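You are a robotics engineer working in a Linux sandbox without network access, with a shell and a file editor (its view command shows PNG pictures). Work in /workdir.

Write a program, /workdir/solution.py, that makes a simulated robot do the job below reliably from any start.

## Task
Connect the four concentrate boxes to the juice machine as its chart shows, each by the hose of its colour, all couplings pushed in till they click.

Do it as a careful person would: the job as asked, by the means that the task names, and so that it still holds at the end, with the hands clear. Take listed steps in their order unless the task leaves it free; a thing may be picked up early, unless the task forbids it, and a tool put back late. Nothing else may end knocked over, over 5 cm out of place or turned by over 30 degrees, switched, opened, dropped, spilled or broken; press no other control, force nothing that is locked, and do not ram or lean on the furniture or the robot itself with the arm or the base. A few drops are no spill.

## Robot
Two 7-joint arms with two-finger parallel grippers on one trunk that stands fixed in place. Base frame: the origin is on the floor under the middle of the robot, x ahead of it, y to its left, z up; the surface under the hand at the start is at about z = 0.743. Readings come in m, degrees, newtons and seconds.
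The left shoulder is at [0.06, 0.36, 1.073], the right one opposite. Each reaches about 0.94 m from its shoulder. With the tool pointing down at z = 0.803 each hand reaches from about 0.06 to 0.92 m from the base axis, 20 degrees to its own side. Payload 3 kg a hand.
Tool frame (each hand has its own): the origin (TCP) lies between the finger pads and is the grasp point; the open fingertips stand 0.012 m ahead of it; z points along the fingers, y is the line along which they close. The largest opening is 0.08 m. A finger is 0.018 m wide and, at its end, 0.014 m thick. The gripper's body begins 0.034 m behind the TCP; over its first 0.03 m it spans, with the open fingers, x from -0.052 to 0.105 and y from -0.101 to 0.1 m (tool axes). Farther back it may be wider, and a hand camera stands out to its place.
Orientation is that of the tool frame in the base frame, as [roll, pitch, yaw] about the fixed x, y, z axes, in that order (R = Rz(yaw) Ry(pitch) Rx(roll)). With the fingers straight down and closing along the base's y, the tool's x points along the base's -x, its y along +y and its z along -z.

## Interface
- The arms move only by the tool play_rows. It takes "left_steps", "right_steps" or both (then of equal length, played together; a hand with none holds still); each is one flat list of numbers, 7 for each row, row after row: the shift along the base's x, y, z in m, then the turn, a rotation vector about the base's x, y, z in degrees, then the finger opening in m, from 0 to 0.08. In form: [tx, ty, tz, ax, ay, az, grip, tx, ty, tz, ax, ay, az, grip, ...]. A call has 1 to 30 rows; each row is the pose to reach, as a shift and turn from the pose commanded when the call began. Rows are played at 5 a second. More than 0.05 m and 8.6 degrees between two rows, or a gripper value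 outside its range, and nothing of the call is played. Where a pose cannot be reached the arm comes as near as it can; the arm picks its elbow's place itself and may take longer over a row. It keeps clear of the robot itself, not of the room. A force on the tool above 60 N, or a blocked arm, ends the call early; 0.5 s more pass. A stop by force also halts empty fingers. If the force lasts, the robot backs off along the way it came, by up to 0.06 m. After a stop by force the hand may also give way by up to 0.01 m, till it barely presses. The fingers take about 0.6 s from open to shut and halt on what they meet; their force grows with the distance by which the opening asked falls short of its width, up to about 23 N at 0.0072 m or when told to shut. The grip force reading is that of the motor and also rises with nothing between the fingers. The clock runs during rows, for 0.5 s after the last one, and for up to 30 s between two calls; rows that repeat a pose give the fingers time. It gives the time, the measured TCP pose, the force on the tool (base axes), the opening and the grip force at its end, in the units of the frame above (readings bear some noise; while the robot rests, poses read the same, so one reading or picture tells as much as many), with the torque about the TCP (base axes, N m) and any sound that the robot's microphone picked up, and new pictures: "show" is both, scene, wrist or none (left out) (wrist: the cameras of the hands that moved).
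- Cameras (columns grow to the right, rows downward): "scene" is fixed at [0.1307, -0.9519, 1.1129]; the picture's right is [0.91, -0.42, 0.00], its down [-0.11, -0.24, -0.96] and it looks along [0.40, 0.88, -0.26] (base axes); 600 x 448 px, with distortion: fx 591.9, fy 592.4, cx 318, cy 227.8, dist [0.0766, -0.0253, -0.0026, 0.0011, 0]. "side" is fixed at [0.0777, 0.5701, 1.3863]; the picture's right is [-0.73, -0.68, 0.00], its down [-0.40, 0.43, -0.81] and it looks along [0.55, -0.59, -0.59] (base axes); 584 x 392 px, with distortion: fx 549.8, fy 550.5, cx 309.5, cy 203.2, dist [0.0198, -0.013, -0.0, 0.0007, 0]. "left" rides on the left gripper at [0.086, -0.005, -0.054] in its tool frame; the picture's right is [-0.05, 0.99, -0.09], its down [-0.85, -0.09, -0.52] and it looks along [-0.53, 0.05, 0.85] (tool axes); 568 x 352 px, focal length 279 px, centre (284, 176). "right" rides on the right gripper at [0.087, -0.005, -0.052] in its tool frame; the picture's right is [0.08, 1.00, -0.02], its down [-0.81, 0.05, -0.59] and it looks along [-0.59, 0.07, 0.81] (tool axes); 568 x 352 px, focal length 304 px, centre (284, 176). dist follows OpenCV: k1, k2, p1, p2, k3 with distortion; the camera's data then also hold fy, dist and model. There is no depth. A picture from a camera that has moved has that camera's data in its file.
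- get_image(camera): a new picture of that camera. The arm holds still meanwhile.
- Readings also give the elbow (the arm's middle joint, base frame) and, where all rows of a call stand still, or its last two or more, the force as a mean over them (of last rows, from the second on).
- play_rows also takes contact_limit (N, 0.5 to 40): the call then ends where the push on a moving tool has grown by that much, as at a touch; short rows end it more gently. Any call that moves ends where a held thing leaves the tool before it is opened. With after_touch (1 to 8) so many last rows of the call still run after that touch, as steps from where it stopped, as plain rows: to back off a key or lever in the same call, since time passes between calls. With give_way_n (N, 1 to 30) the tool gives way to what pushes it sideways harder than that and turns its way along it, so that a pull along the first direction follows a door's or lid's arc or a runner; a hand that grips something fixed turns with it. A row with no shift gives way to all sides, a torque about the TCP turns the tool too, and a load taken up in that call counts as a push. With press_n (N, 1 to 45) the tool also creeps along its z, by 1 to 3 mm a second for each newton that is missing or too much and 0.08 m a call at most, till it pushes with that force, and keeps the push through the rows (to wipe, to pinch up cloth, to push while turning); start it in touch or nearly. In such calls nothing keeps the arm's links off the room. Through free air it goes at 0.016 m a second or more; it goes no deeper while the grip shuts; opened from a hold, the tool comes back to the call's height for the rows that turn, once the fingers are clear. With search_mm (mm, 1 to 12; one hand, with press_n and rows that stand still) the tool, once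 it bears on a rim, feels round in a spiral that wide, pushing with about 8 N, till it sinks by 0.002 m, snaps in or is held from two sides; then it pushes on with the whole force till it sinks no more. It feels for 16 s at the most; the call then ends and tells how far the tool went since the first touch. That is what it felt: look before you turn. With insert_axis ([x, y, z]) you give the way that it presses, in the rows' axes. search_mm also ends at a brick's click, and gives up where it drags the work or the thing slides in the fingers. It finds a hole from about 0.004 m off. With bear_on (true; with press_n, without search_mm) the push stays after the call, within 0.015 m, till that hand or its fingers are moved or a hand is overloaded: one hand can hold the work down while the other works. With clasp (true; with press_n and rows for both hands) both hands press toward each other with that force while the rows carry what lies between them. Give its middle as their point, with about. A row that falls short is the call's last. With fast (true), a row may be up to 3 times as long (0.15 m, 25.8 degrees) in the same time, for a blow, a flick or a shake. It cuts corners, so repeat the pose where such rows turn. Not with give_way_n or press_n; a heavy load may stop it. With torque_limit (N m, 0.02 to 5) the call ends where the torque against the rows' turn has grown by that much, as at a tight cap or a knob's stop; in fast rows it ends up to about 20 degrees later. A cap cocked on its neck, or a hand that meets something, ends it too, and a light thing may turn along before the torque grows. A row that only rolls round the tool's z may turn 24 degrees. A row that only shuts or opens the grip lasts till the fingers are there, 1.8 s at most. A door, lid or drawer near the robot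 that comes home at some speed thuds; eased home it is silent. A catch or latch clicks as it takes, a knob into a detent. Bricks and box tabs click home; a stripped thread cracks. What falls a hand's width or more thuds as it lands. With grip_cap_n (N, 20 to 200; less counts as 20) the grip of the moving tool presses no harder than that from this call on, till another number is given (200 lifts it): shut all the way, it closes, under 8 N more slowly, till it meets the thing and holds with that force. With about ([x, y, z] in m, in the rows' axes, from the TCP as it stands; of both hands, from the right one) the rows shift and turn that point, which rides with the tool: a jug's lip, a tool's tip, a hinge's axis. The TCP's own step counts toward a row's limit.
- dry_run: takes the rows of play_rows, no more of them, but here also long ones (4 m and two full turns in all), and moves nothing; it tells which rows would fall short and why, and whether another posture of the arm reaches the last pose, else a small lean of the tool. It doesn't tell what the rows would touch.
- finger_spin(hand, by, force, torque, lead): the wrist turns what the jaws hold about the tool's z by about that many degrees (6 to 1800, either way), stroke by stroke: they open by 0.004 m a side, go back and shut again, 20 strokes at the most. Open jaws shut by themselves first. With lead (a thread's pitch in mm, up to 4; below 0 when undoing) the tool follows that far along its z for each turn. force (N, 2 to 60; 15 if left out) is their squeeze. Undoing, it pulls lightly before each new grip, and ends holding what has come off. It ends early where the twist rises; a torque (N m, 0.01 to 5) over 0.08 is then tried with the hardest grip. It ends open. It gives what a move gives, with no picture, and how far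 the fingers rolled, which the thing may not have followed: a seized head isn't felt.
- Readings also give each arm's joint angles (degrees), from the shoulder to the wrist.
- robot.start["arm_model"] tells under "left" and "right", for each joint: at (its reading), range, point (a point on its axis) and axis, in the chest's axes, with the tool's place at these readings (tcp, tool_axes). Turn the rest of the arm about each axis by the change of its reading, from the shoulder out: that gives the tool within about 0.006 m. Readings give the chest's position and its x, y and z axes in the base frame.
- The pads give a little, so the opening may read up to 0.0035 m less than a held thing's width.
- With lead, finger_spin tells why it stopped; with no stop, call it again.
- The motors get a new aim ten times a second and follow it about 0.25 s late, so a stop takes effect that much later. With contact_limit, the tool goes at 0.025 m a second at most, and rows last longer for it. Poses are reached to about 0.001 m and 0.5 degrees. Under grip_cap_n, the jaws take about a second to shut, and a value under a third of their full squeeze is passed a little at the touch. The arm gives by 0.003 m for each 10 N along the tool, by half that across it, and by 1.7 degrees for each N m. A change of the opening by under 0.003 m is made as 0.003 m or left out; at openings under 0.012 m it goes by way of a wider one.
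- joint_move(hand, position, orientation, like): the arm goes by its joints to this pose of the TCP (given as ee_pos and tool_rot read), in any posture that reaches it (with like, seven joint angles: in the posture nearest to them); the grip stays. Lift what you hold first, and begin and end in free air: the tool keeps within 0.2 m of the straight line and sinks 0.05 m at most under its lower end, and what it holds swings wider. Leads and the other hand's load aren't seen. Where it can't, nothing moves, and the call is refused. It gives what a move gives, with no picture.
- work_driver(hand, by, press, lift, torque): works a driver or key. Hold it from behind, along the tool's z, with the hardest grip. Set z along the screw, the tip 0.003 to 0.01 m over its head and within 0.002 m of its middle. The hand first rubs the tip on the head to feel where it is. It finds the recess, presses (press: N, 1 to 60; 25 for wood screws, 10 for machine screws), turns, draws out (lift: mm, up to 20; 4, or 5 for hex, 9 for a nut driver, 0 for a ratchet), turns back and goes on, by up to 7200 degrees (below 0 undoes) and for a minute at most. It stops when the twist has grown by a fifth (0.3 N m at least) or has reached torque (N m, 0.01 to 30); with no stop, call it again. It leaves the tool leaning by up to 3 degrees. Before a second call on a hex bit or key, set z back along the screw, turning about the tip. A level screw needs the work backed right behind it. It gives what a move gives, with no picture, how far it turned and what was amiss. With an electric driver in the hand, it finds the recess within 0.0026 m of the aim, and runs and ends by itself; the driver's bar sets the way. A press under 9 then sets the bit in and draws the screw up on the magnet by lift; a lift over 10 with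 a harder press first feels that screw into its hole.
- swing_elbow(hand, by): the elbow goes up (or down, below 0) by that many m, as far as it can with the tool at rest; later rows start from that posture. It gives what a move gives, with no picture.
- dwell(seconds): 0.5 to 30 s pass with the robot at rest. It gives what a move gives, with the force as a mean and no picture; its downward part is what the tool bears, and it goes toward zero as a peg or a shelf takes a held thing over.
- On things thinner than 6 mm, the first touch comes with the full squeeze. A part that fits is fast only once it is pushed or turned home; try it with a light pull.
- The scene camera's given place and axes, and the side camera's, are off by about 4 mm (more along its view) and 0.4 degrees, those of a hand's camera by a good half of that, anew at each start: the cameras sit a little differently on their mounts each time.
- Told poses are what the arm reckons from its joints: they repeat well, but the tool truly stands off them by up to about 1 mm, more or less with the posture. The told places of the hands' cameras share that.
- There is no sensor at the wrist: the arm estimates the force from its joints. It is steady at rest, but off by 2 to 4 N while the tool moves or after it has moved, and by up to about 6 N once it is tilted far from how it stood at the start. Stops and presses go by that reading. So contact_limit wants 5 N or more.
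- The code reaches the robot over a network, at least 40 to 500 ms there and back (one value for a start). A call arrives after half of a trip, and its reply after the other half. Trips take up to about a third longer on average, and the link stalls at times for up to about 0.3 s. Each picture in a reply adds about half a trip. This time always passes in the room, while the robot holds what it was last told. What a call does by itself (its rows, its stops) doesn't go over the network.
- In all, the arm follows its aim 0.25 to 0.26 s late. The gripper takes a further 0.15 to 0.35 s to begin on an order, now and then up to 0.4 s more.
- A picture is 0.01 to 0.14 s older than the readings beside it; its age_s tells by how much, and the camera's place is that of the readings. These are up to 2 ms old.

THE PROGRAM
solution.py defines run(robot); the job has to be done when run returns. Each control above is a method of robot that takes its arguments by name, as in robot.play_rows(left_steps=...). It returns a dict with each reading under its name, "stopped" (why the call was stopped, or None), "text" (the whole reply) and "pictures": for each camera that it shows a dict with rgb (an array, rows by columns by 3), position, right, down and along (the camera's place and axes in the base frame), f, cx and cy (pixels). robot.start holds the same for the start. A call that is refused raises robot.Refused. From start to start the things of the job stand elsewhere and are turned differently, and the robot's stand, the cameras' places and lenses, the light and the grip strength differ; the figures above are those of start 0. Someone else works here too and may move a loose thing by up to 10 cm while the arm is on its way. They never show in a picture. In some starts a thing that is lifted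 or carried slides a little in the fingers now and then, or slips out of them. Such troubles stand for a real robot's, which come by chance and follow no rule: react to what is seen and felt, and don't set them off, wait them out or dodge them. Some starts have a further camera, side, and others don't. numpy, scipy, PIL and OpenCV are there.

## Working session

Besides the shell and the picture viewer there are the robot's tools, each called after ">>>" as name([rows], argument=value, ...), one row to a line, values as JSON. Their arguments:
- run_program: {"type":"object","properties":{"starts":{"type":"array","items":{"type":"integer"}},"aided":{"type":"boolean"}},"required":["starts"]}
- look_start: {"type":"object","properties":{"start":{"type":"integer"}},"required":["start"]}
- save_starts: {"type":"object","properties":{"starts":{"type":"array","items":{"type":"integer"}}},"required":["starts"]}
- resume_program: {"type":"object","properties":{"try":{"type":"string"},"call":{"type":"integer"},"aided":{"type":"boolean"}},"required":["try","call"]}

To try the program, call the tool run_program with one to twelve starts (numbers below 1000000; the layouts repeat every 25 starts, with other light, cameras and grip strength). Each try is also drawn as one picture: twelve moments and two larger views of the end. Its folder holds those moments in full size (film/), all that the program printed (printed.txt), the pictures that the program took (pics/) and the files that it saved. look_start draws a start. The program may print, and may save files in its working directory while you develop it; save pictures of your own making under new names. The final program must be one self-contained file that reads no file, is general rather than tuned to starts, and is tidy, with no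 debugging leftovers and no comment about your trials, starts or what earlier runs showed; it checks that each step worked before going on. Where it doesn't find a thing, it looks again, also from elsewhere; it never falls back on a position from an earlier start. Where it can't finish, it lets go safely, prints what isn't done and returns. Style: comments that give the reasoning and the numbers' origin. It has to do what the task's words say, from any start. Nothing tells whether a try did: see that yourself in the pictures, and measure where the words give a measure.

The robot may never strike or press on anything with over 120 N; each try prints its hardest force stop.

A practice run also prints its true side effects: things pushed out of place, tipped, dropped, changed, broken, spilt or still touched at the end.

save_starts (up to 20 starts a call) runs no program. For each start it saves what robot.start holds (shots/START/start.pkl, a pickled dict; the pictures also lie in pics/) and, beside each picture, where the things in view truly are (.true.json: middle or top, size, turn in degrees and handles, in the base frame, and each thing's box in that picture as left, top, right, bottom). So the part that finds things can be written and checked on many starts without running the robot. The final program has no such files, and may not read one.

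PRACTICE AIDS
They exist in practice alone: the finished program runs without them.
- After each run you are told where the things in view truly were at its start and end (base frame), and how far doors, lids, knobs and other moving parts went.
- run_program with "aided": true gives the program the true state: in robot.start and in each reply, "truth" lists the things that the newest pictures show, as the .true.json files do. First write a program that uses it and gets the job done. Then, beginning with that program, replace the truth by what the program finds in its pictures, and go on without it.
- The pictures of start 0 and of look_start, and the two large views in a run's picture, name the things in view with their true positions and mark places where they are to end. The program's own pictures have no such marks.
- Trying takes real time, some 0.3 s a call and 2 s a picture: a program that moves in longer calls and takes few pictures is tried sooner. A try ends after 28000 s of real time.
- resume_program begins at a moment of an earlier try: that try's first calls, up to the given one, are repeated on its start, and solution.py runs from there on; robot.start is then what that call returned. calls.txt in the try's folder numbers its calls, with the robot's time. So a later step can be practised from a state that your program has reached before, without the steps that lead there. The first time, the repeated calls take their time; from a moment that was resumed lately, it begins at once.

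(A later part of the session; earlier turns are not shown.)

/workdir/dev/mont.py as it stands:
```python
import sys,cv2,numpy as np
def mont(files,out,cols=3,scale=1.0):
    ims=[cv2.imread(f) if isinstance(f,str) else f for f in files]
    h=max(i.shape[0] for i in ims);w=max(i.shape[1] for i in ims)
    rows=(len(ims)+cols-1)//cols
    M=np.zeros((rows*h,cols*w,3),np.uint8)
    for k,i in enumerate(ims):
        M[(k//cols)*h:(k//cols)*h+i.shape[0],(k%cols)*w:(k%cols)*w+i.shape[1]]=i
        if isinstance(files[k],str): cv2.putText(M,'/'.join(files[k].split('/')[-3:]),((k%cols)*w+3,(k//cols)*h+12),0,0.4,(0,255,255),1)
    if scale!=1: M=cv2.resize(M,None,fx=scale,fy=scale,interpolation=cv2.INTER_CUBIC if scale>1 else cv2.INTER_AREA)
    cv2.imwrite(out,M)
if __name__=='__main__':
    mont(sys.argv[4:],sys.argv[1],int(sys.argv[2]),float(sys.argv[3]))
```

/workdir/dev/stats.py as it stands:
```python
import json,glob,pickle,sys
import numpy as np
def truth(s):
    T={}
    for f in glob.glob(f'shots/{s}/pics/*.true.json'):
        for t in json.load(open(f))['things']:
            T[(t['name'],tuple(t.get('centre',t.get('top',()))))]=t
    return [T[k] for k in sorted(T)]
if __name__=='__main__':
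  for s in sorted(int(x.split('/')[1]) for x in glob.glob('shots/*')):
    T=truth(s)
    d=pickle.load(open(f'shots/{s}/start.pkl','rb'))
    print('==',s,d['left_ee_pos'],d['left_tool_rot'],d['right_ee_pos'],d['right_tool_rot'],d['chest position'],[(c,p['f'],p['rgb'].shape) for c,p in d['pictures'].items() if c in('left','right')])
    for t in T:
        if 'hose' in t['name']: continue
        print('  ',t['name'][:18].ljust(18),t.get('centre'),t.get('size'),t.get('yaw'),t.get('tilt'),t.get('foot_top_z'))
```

View /workdir/view/a.png

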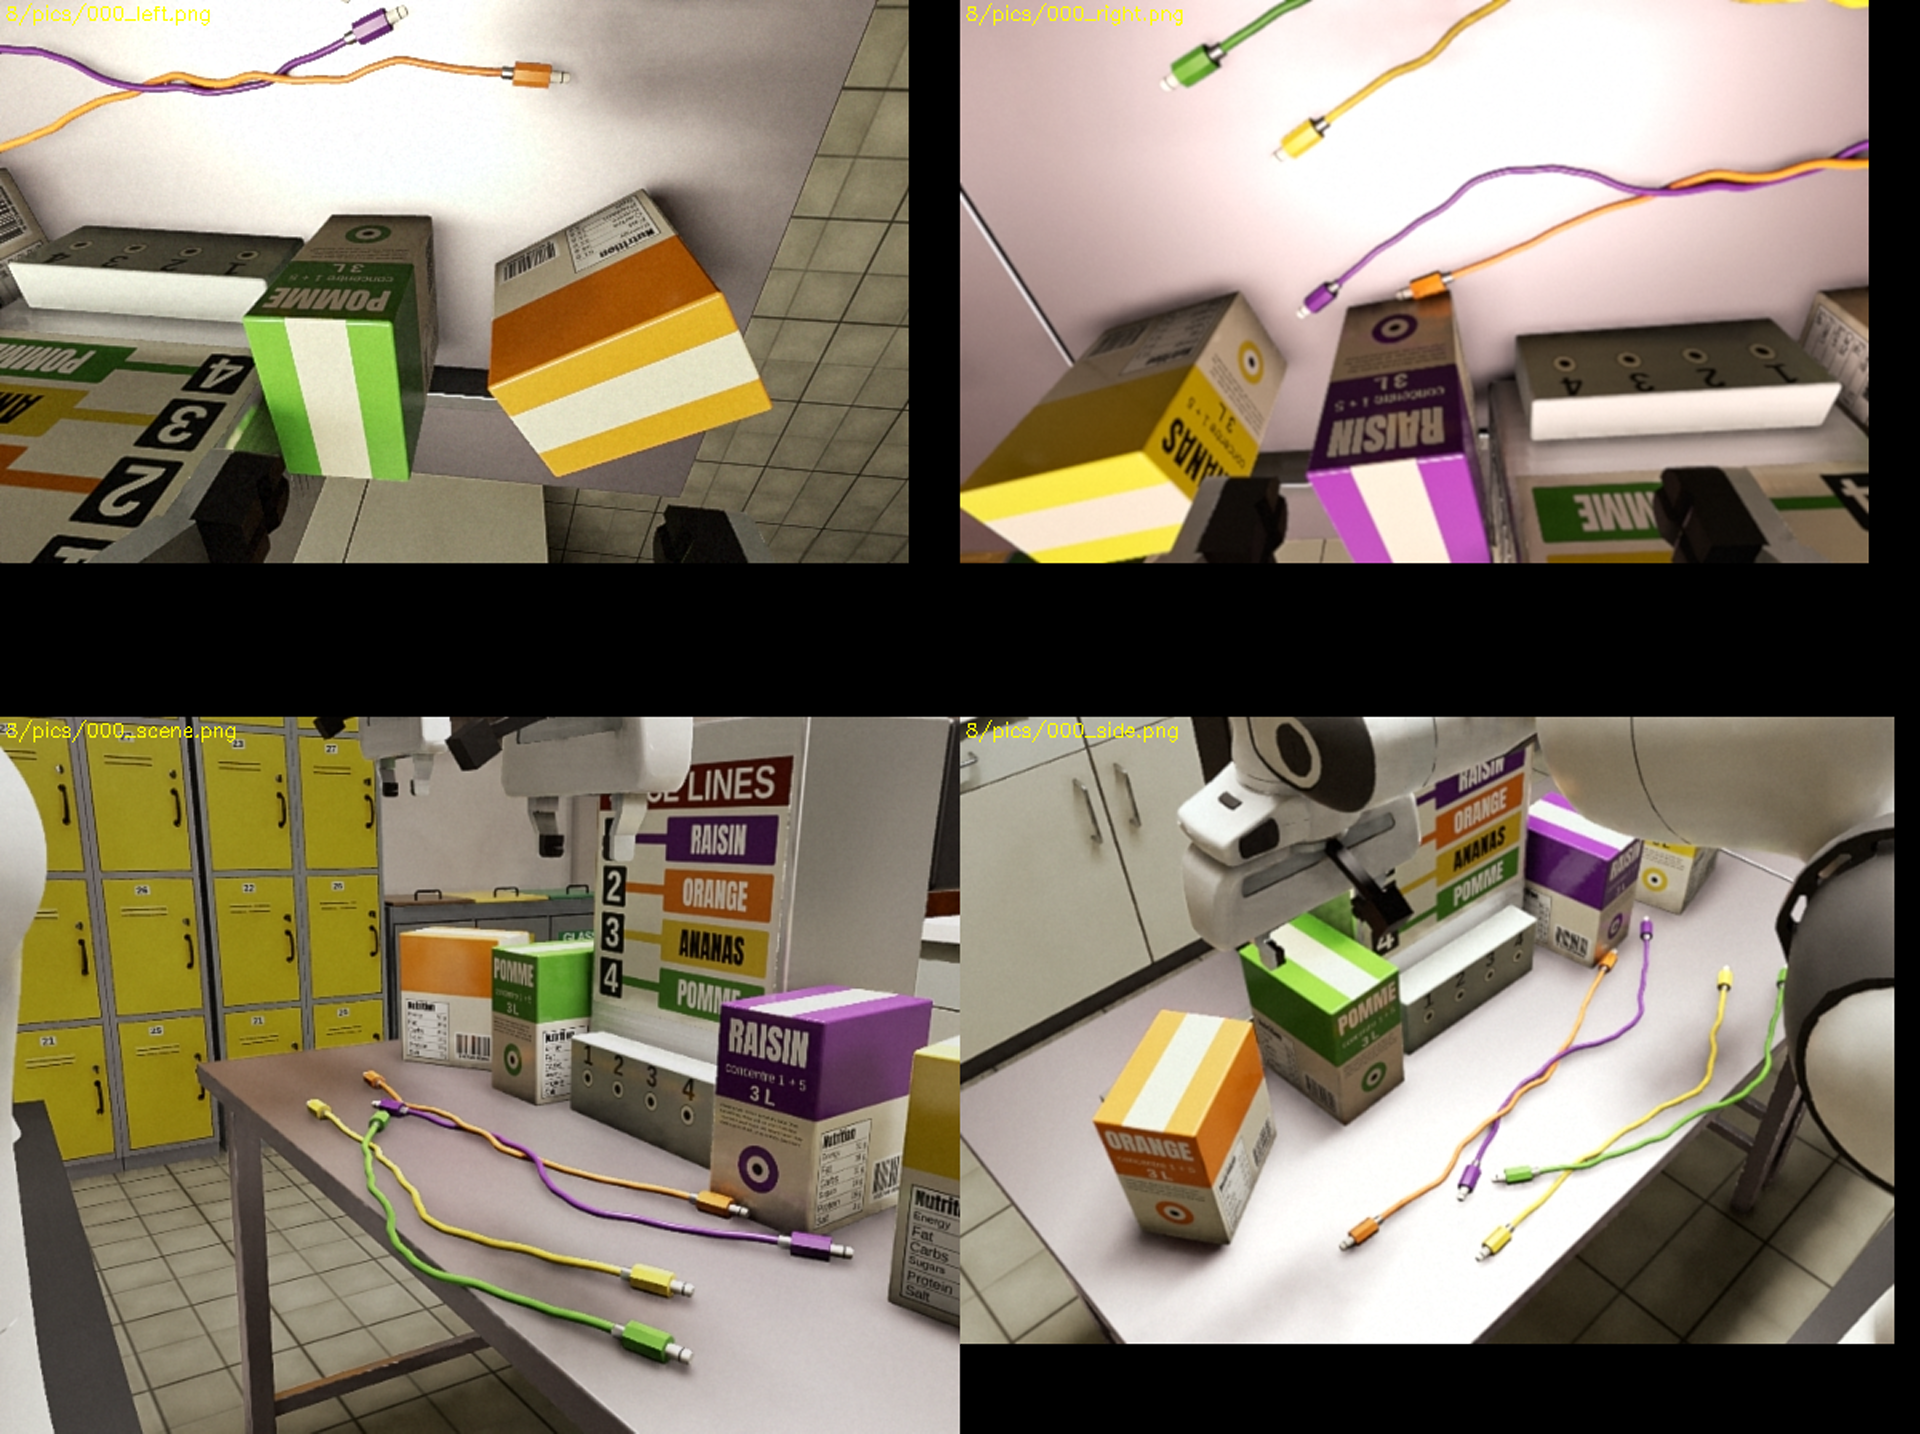

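>>> save_starts(starts=[13,14,15,16,17,18,19,20,21,22,23,24,25,33,58,1008,77777,123456])

```text
shots/13: start.pkl, pics/000_scene.true.json, pics/000_right.true.json, pics/000_left.true.json, pics/000_side.true.json
shots/14: start.pkl, pics/000_scene.true.json, pics/000_right.true.json, pics/000_left.true.json, pics/000_side.true.json
shots/15: start.pkl, pics/000_scene.true.json, pics/000_right.true.json, pics/000_left.true.json, pics/000_side.true.json
shots/16: start.pkl, pics/000_scene.true.json, pics/000_right.true.json, pics/000_left.true.json, pics/000_side.true.json
shots/17: start.pkl, pics/000_scene.true.json, pics/000_right.true.json, pics/000_left.true.json, pics/000_side.true.json
shots/18: start.pkl, pics/000_scene.true.json, pics/000_right.true.json, pics/000_left.true.json, pics/000_side.true.json
shots/19: start.pkl, pics/000_scene.true.json, pics/000_right.true.json, pics/000_left.true.json, pics/000_side.true.json
shots/20: start.pkl, pics/000_scene.true.json, pics/000_right.true.json, pics/000_left.true.json, pics/000_side.true.json
shots/21: start.pkl, pics/000_scene.true.json, pics/000_right.true.json, pics/000_left.true.json, pics/000_side.true.json
shots/22: start.pkl, pics/000_scene.true.json, pics/000_right.true.json, pics/000_left.true.json, pics/000_side.true.json
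shots/23: start.pkl, pics/000_scene.true.json, pics/000_right.true.json, pics/000_left.true.json, pics/000_side.true.json
shots/24: start.pkl, pics/000_scene.true.json, pics/000_right.true.json, pics/000_left.true.json, pics/000_side.true.json
shots/25: start.pkl, pics/000_scene.true.json, pics/000_right.true.json, pics/000_left.true.json, pics/000_side.true.json
shots/33: start.pkl, pics/000_scene.true.json, pics/000_right.true.json, pics/000_left.true.json, pics/000_side.true.json
shots/58: start.pkl, pics/000_scene.true.json, pics/000_right.true.json, pics/000_left.true.json, pics/000_side.true.json
shots/1008: start.pkl, pics/000_scene.true.json, pics/000_right.true.json, pics/000_left.true.json, pics/000_side.true.json
shots/77777: start.pkl, pics/000_scene.true.json, pics/000_right.true.json, pics/000_left.true.json, pics/000_side.true.json
shots/123456: start.pkl, pics/000_scene.true.json, pics/000_right.true.json, pics/000_left.true.json, pics/000_side.true.json
```

```bash
cd /workdir && cat > dev/plan_view.py <<'E'
import sys; sys.path.insert(0,'dev')
from stats import truth
import numpy as np, cv2, glob
from mont import mont
col={'apple':(0,200,0),'green':(0,200,0),'grape':(200,0,160),'purple':(200,0,160),'orange':(0,130,255),'pineapple':(0,220,220),'yellow':(0,220,220)}
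ims=[]
for s in sorted(int(x.split('/')[1]) for x in glob.glob('shots/*')):
    im=np.full((200,380,3),255,np.uint8); k=260
    P=lambda p:(int(190-p[1]*k),int(200-(p[0]-0.25)*k))
    for t in truth(s):
        c=col.get(t['name'].split()[0])
        if c is None: print(s,t); continue
        if 'box' in t['name']:
            a=np.radians(t['yaw']);u=np.array([np.cos(a),np.sin(a)]);v=np.array([-u[1],u[0]]);C=np.array(t['centre'][:2])
            cv2.fillPoly(im,[np.array([P(C+i*u*t['size'][0]/2+j*v*t['size'][1]/2) for i,j in((1,1),(1,-1),(-1,-1),(-1,1))])],c)
            cv2.line(im,P(C-v*.08),P(C-v*.14),(0,0,0),2)
            if t['size']!=[0.105,0.16,0.19]: print(s,t['size'])
        elif 'coupling' in t['name']: cv2.circle(im,P(t['centre']),4,c,-1)
        else:
            cs=t['corners']; 
            for q in cs: cv2.line(im,P(q),P(t['centre']),c,1)
    cv2.putText(im,str(s),(3,15),0,0.5,(0,0,0)); cv2.rectangle(im,(0,0),(379,199),(0,0,0))
    ims.append(im)
mont(ims,'view/a.png',5)
E
python3 dev/plan_view.py; python3 dev/mont.py view/b.png 4 0.8 shots/{10,11,12,13,14,15,16,17,18,19,20,21,22,23,24,77777}/pics/000_scene.png
```

```text
(no output)
```

View /workdir/view/a.png

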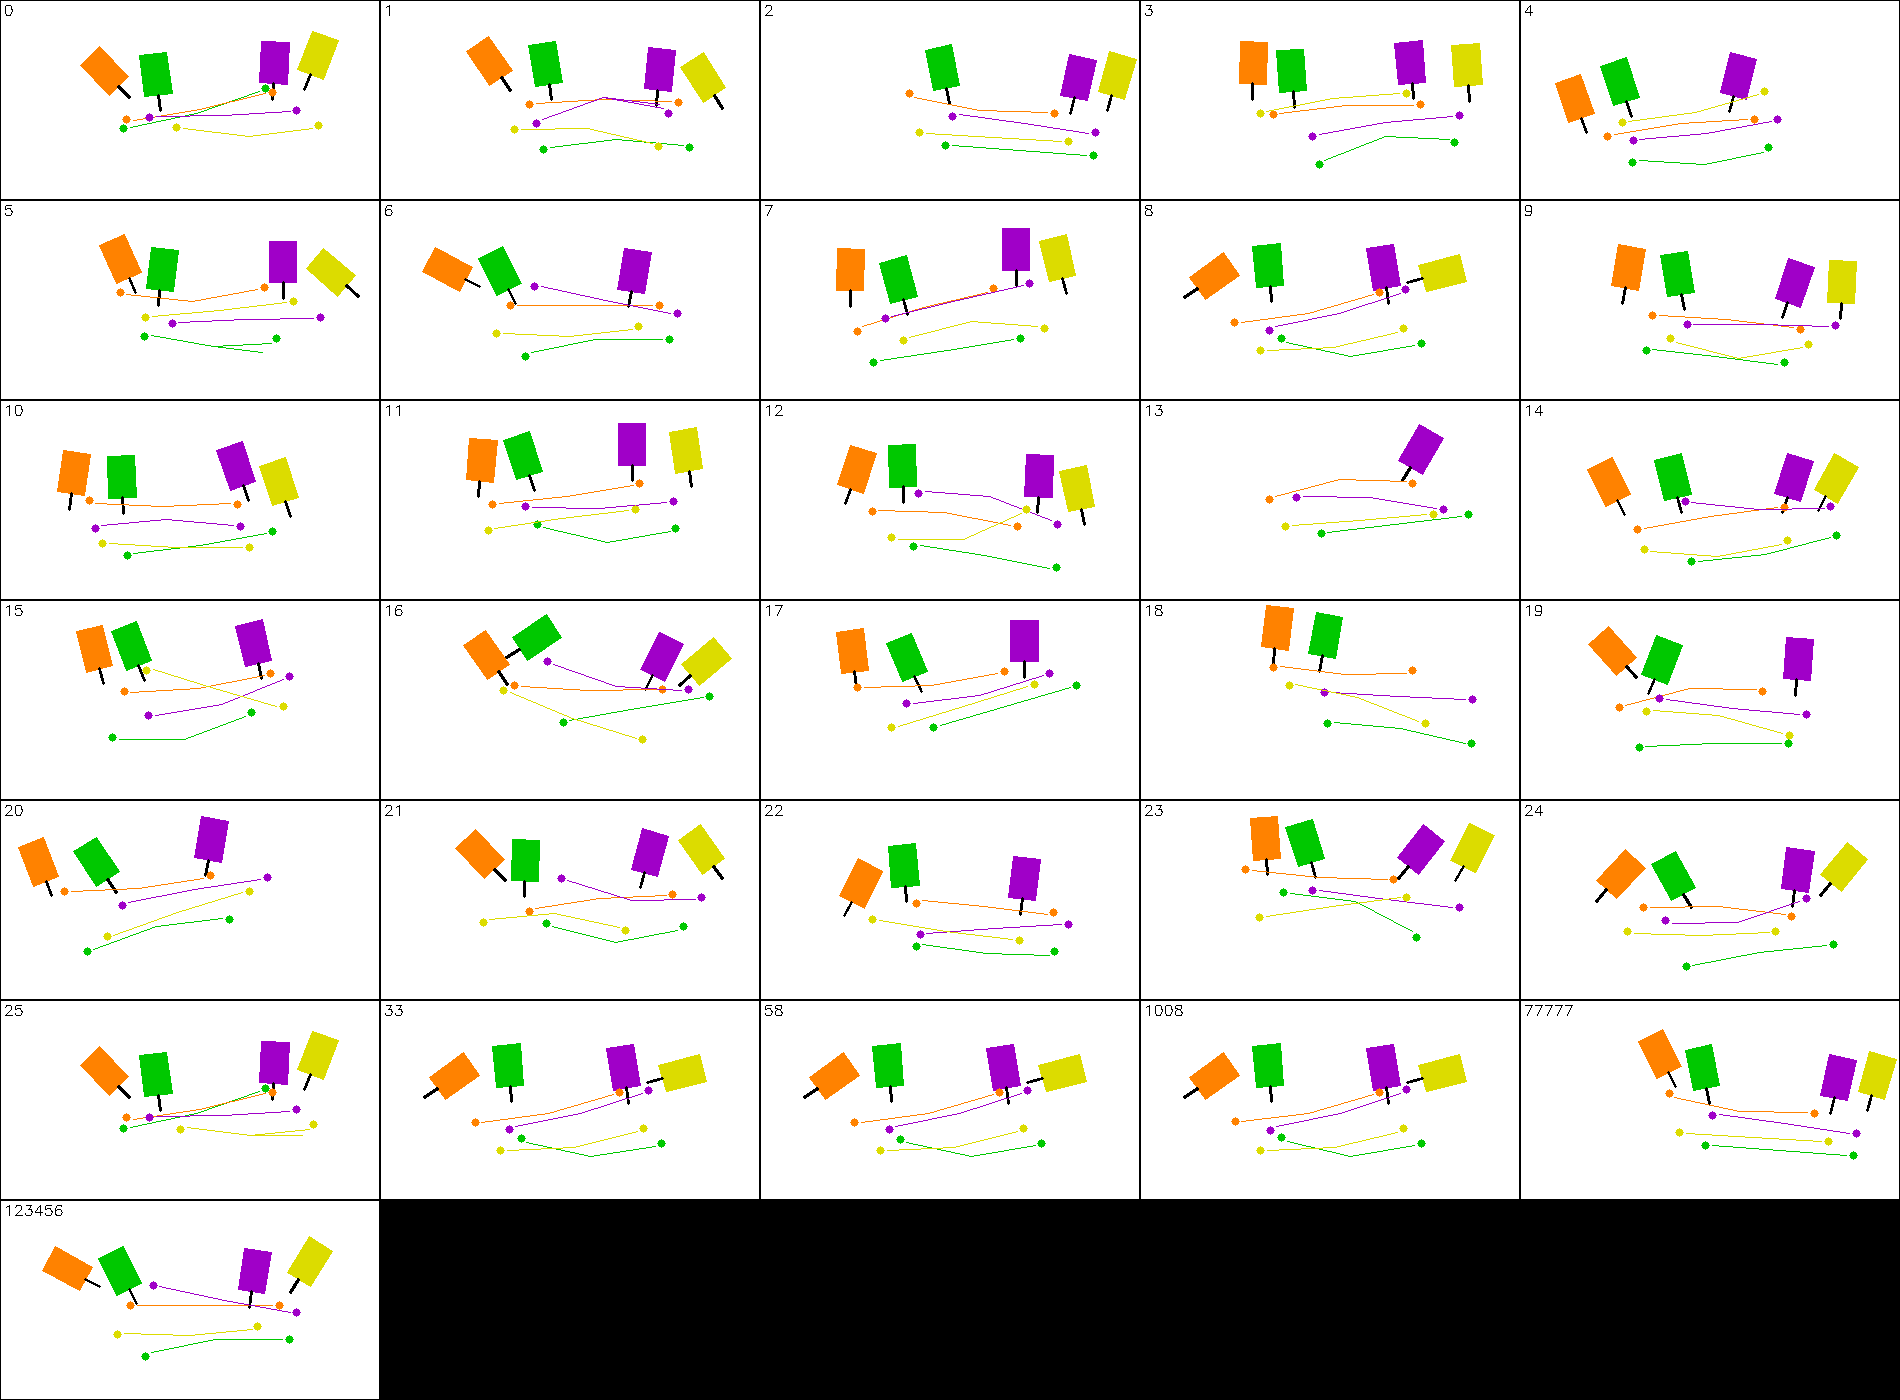

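View /workdir/view/b.png

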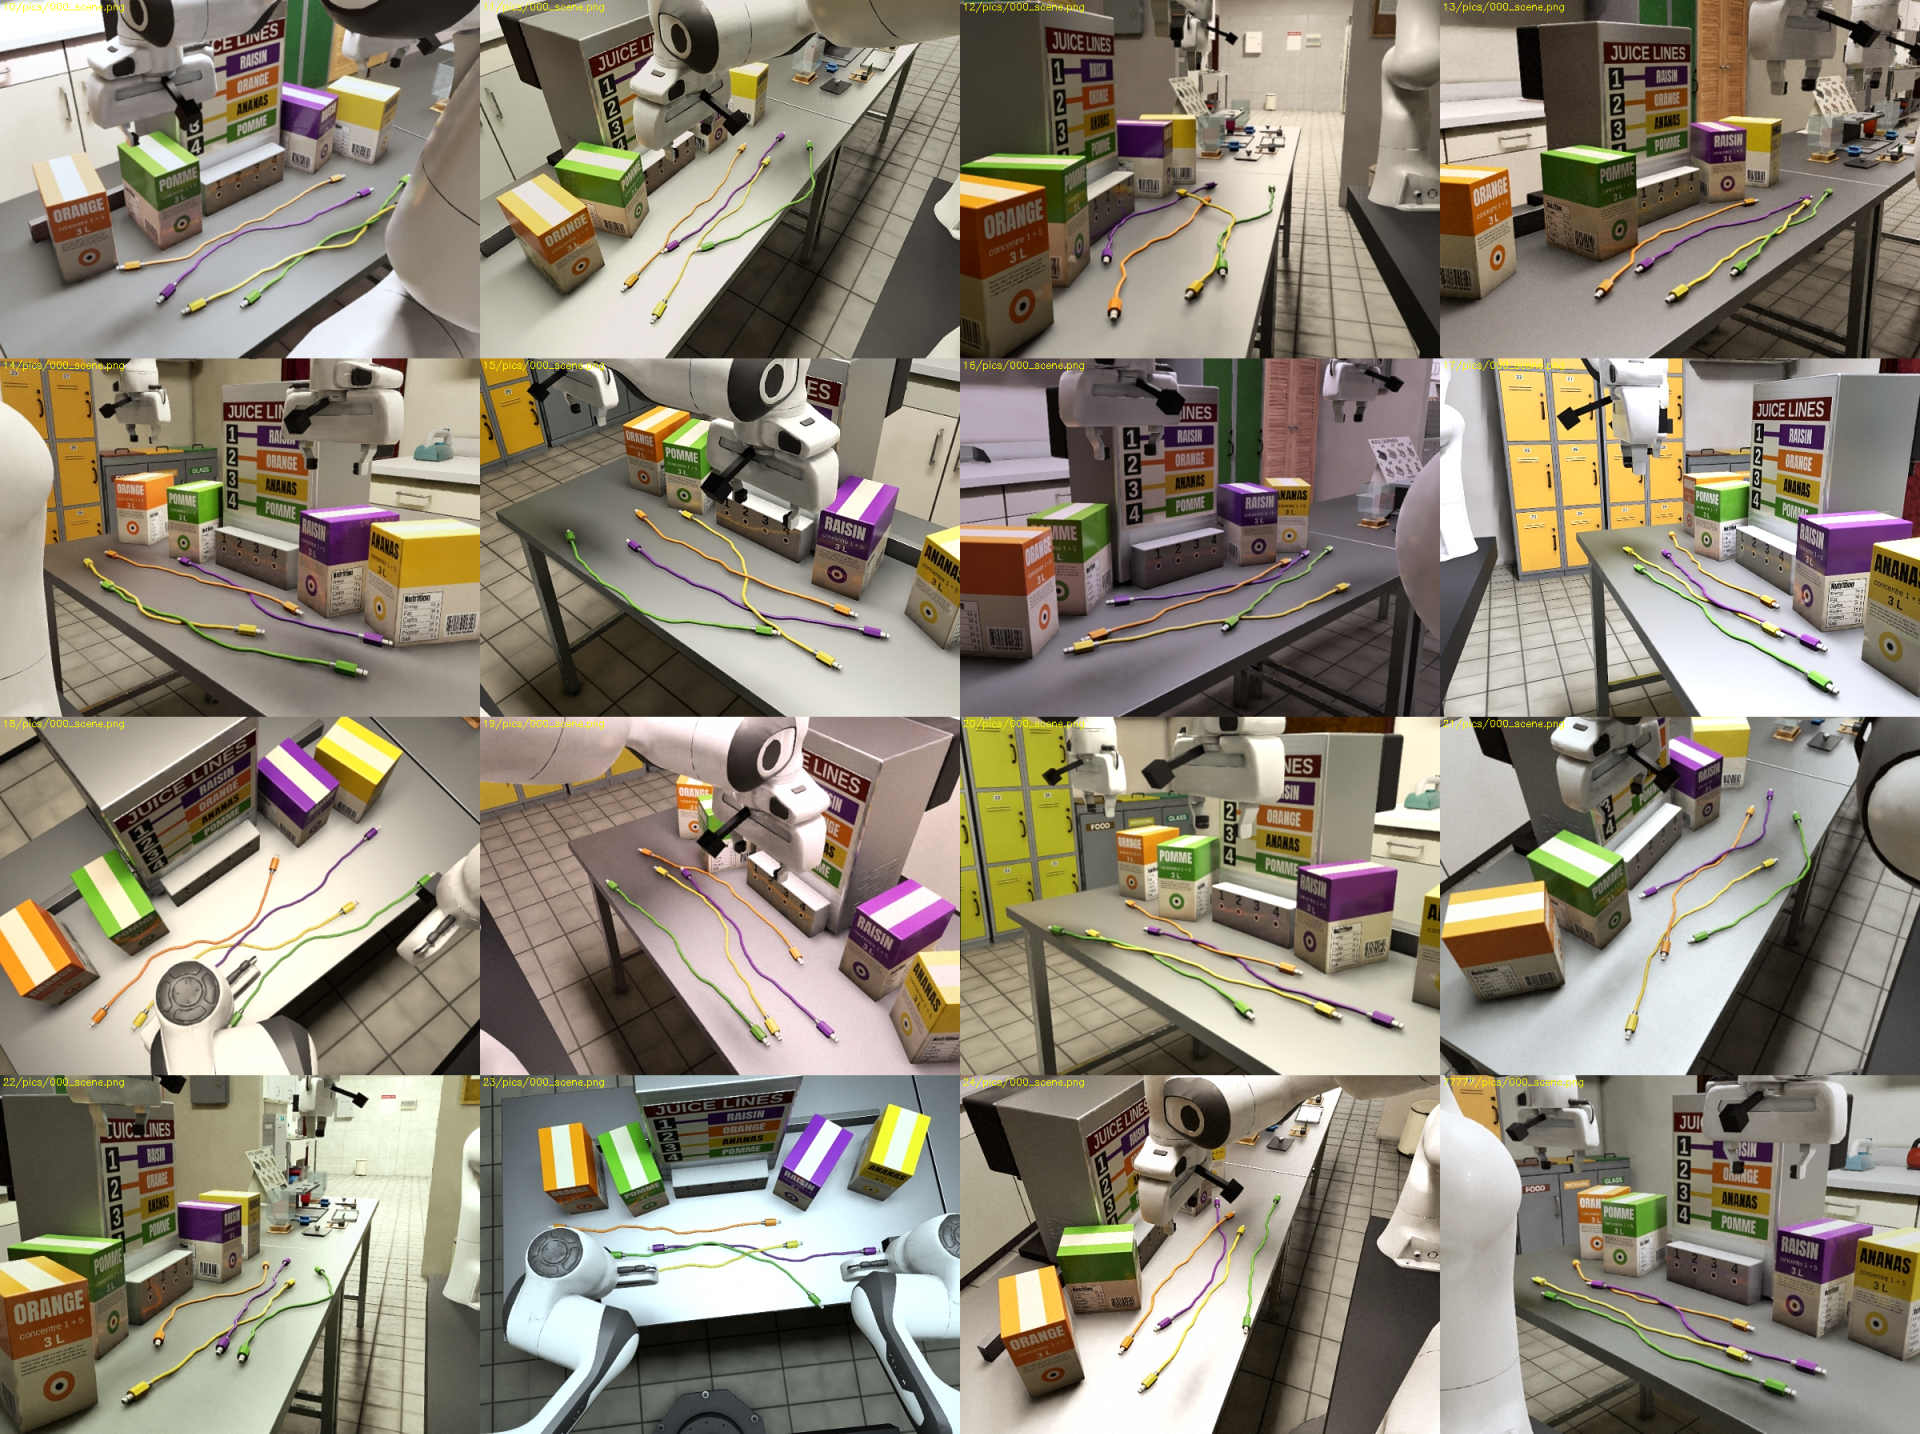

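```bash
cd /workdir && cat > dev/base.py <<'E'
import numpy as np, pickle, time
from scipy.spatial.transform import Rotation as Rot
def tool_R(heading, tilt):
    """heading: direction (deg) opposite to the camera side; tilt: fingers lean that way."""
    R0=np.diag([-1.,1,-1])
    return Rot.from_euler('z',heading,degrees=True).as_matrix()@Rot.from_euler('y',-tilt,degrees=True).as_matrix()@R0
class Bot:
    def __init__(s,robot):
        s.r=robot; s.last=robot.start; s.grip={h:robot.start[h+'_finger_gap'] for h in('left','right')}; s.n=0
        for h in s.grip:
            if robot.start[h+'_grasp_force']>5: s.grip[h]=0
            s.grip[h]=min(.08,max(0,s.grip[h]))
    def pose(s,h):
        return np.array(s.last[h+'_ee_pos']),Rot.from_euler('xyz',s.last[h+'_tool_rot'],degrees=True).as_matrix()
    def rep(s,h,tag=''):
        l=s.last
        extra=[x for x in l['text'].split('\n') if not x.startswith(('left_','right_','chest','clock','pictures','truth'))]
        print(tag,'t',l['clock'],l[h+'_ee_pos'],l[h+'_tool_rot'],'F',l[h+'_force'],'T',l[h+'_torque'],'gap',l[h+'_finger_gap'],l[h+'_grasp_force'],'stop',l['stopped'],extra)
    def go(s,h,p=None,R=None,grip=None,v=0.04,w=8,tag='go',hold=0,**kw):
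        p0,R0=s.pose(h)
        if p is None:p=p0
        if R is None:R=R0
        if grip is not None:s.grip[h]=grip
        d=np.array(p)-p0; rv=Rot.from_matrix(R@R0.T).as_rotvec(degrees=True)
        n=int(max(1,np.ceil(np.linalg.norm(d)/v),np.ceil(np.linalg.norm(rv)/w)))
        rows=[]
        for i in list(range(1,n+1))+[n]*hold: rows+=[*(d*i/n),*(rv*i/n),s.grip[h]]
        s.last=s.r.play_rows(**{h+'_steps':[float(x) for x in rows]},**kw)
        s.rep(h,tag); return s.last
    def pic(s,c):
        r=s.r.get_image(camera=c); s.n+=1
        pickle.dump({'pic':r['pictures'][c],'truth':r.get('truth'),'state':{k:v for k,v in s.last.items() if k not in('pictures','truth')}},open(f'p{s.n:02d}_{c}.pkl','wb'))
        return r
E
cat dev/base.py > solution.py; cat >> solution.py <<'E'
def run(robot):
    b=Bot(robot)
    print(robot.start.keys()); print(robot.start.get('truth'))
    b.go('left',[0.5,0.2,1.1],tool_R(0,-25)); r=b.pic('left'); print(r.keys(), r['text'])
    b.go('right',[0.5,-0.35,1.1],tool_R(0,-25)); b.pic('right')
    b.go('right',[0.55,-0.08,0.95],tool_R(0,20)); b.pic('right')
    b.go('right',[0.64,-0.08,0.85],tool_R(0,20)); b.pic('right')
    b.go('right',[0.64,-0.12,0.85],tool_R(20,20)); b.pic('right')
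    b.go('right',[0.55,-0.08,1.05],tool_R(0,50)); b.pic('right')
    b.go('left',[0.6,0.14,0.85],tool_R(0,20)); b.pic('left')
    b.go('right',[0.5,-0.3,1.0],tool_R(0,0))
    b.go('left',[0.496,0.066,0.85],tool_R(90,0)); b.pic('left')
    b.go('left',[0.496,0.13,0.80],tool_R(90,-25)); b.pic('left')
    b.go('left',[0.496,0.066,0.79],tool_R(90,0)); b.pic('left')
    b.go('left',[0.5,-0.05,1.1],tool_R(-90,50)); b.pic('left'); b.pic('scene'); b.pic('side')
E
```

```text
(no output)
```

>>> run_program(starts=[3], aided=true)

```text
start 3: the program ran to its end; ended at 25 s after 25 calls; force stops 0; side effects: none; picture: runs/004_start3/film.png
truly, at the start (base frame, m): orange hose middle [0.612, -0.062, 0.745]; orange coupling middle [0.577, 0.219, 0.75], turned -175.0 degrees; orange coupling middle [0.616, -0.347, 0.75], turned 136.0 degrees; green hose middle [0.495, -0.212, 0.745]; green coupling middle [0.388, 0.042, 0.75], turned 119.0 degrees; green coupling middle [0.47, -0.48, 0.75], turned -22.0 degrees; purple hose middle [0.548, -0.214, 0.745]; purple coupling middle [0.496, 0.066, 0.75], turned 146.0 degrees; purple coupling middle [0.574, -0.499, 0.75], turned 159.0 degrees; yellow hose middle [0.64, -0.009, 0.745]; yellow coupling middle [0.583, 0.268, 0.75], turned -175.0 degrees; yellow coupling middle [0.659, -0.293, 0.75], turned 167.0 degrees; apple concentrate box middle [0.747, 0.147, 0.836], turned -86.0 degrees; grape concentrate box middle [0.778, -0.309, 0.836], turned -85.0 degrees; orange concentrate box middle [0.777, 0.295, 0.836], turned -91.0 degrees; pineapple concentrate box middle [0.77, -0.527, 0.836], turned -86.0 degrees
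truly, at the end (base frame, m): orange hose middle [0.612, -0.062, 0.745]; orange coupling middle [0.577, 0.219, 0.75], turned -175.0 degrees; orange coupling middle [0.616, -0.347, 0.75], turned 136.0 degrees; green hose middle [0.495, -0.212, 0.745]; green coupling middle [0.388, 0.042, 0.75], turned 119.0 degrees; green coupling middle [0.47, -0.48, 0.75], turned -22.0 degrees; purple hose middle [0.548, -0.214, 0.745]; purple coupling middle [0.496, 0.066, 0.75], turned 146.0 degrees; purple coupling middle [0.574, -0.499, 0.75], turned 159.0 degrees; yellow hose middle [0.64, -0.009, 0.745]; yellow coupling middle [0.583, 0.268, 0.75], turned -175.0 degrees; yellow coupling middle [0.659, -0.293, 0.75], turned 167.0 degrees; apple concentrate box middle [0.747, 0.147, 0.836], turned -86.0 degrees; grape concentrate box middle [0.778, -0.309, 0.836], turned -85.0 degrees; orange concentrate box middle [0.777, 0.295, 0.836], turned -91.0 degrees; pineapple concentrate box middle [0.77, -0.527, 0.836], turned -86.0 degrees
[0.741, 0.931]}]
go t 1.4 [0.4999, 0.1995, 1.1007] [-179.9, -24.5, 179.9] F [0.4, 0.9, 1.3] T [0.01, -0.19, 0.17] gap 0.08 0.2 stop None ["left joints allow a turn about the tool's z of: [220.0, -100.0]"]
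dict_keys(['stopped', 'text', 'taken', 'truth', 'pictures']) taken
go t 3.0 [0.4994, -0.3495, 1.1008] [-179.9, -24.7, -180.0] F [1.2, 0.4, -0.2] T [-0.22, 0.08, 0.24] gap 0.08 0.2 stop None ["right joints allow a turn about the tool's z of: [110.0, -210.0]"]
go t 5.4 [0.5502, -0.0805, 0.9497] [179.8, 19.5, 179.8] F [-0.5, -1.4, 1.0] T [0.26, 0.05, 0.02] gap 0.08 0.1 stop None ["right joints allow a turn about the tool's z of: [70.0, -270.0]"]
go t 7.2 [0.6404, -0.08, 0.8495] [-179.8, 20.2, -179.9] F [-1.5, -2.4, 0.8] T [0.21, -0.06, 0.07] gap 0.08 0.0 stop None ["right joints allow a turn about the tool's z of: [130.0, -280.0]"]
go t 8.6 [0.6398, -0.1197, 0.8505] [179.8, 20.2, -159.8] F [-1.3, -0.4, 0.3] T [0.08, 0.07, -0.09] gap 0.08 0.1 stop None ["right joints allow a turn about the tool's z of: [160.0, -260.0]"]
go t 10.6 [0.5501, -0.0801, 1.0487] [179.8, 49.9, 179.5] F [-1.6, -1.4, -0.1] T [0.23, -0.02, 0.05] gap 0.08 0.0 stop None ["right joints allow a turn about the tool's z of: [10.0, -310.0]"]
go t 13.0 [0.5998, 0.1393, 0.8504] [179.8, 19.9, -179.9] F [0.7, -0.1, 0.6] T [0.34, 0.02, 0.08] gap 0.08 0.1 stop None ["left joints allow a turn about the tool's z of: [280.0, -130.0]"]
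go t 15.3 [0.499, -0.2994, 0.9999] [179.9, -0.1, -179.7] F [0.7, 0.7, 1.5] T [-0.15, 0.21, -0.07] gap 0.08 0.0 stop None ["right joints allow a turn about the tool's z of: [110.0, -260.0]"]
go t 18.4 [0.496, 0.0667, 0.8497] [-179.8, 0.1, -89.9] F [0.7, -0.2, 1.2] T [0.14, 0.18, -0.09] gap 0.08 0.1 stop None ["left joints allow a turn about the tool's z of: [360.0, -30.0]"]
go t 20.1 [0.4963, 0.1295, 0.8001] [-179.6, -25.3, -90.5] F [-0.2, -0.4, 0.7] T [0.2, -0.07, 0.01] gap 0.08 0.0 stop None ["left joints allow a turn about the tool's z of: [360.0, -60.0]"]
go t 21.8 [0.4961, 0.0666, 0.7901] [179.7, 0.3, -89.6] F [-0.2, 0.1, 0.4] T [0.14, -0.18, -0.13] gap 0.08 0.0 stop None ["left joints allow a turn about the tool's z of: [360.0, -40.0]"]
go t 24.6 [0.497, 0.0379, 0.8671] [162.5, 6.6, -49.8] F [0.0, -0.4, 1.1] T [0.15, -0.03, -0.06] gap 0.08 0.1 stop None ['left hand out of reach, approached as far as the arm can: row 6 (row 6: joint 7 at its end (1 is at the shoulder); short by 0.004 m and 2.0 degrees)', "left joints allow a turn about the tool's z of: [330.0, 0.0]"]
```

```bash
cd /workdir; find runs/004_start3 | head -70; cat runs/004_start3/calls.txt | cut -c1-200 | head; python3 dev/mont.py view/a.png 3 1.15 $(ls runs/004_start3/pics/*.png | tail -13)
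```

```text
runs/004_start3
runs/004_start3/p08_left.pkl
runs/004_start3/film
runs/004_start3/film/09_25s.png
runs/004_start3/film/10_25s.png
runs/004_start3/film/06_18s.png
runs/004_start3/film/03_11s.png
runs/004_start3/film/11_25s.png
runs/004_start3/film/02_5s.png
runs/004_start3/film/01_5s.png
runs/004_start3/film/08_25s.png
runs/004_start3/film/00_0s.png
runs/004_start3/film/04_11s.png
runs/004_start3/film/07_25s.png
runs/004_start3/film/05_18s.png
runs/004_start3/calls.txt
runs/004_start3/solution.py
runs/004_start3/p09_left.pkl
runs/004_start3/p04_right.pkl
runs/004_start3/p13_side.pkl
runs/004_start3/p12_scene.pkl
runs/004_start3/p10_left.pkl
runs/004_start3/p05_right.pkl
runs/004_start3/printed.txt
runs/004_start3/p06_right.pkl
runs/004_start3/p02_right.pkl
runs/004_start3/p01_left.pkl
runs/004_start3/p07_left.pkl
runs/004_start3/pics
runs/004_start3/pics/014_right.json
runs/004_start3/pics/002_left.png
runs/004_start3/pics/004_right.png
runs/004_start3/pics/024_left.png
runs/004_start3/pics/011_right.json
runs/004_start3/pics/004_right.json
runs/004_start3/pics/000_scene.png
runs/004_start3/pics/007_right.json
runs/004_start3/pics/000_left.json
runs/004_start3/pics/016_left.json
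runs/004_start3/pics/000_left.png
runs/004_start3/pics/000_scene.json
runs/004_start3/pics/029_side.json
runs/004_start3/pics/020_left.png
runs/004_start3/pics/011_right.png
runs/004_start3/pics/029_side.png
runs/004_start3/pics/009_right.json
runs/004_start3/pics/000_right.png
runs/004_start3/pics/020_left.json
runs/004_start3/pics/028_scene.json
runs/004_start3/pics/002_left.json
runs/004_start3/pics/028_scene.png
runs/004_start3/pics/009_right.png
runs/004_start3/pics/014_right.png
runs/004_start3/pics/024_left.json
runs/004_start3/pics/022_left.json
runs/004_start3/pics/007_right.png
runs/004_start3/pics/027_left.png
runs/004_start3/pics/000_side.json
runs/004_start3/pics/022_left.png
runs/004_start3/pics/027_left.json
runs/004_start3/pics/016_left.png
runs/004_start3/pics/000_right.json
runs/004_start3/pics/000_side.png
runs/004_start3/p03_right.pkl
runs/004_start3/p11_left.pkl
runs/004_start3/film.png
1 1.4 s play_rows
2 1.5 s get_image
3 3.0 s play_rows
4 3.1 s get_image
5 5.4 s play_rows
6 5.5 s get_image
7 7.2 s play_rows
8 7.3 s get_image
9 8.6 s play_rows
10 8.8 s get_image
```

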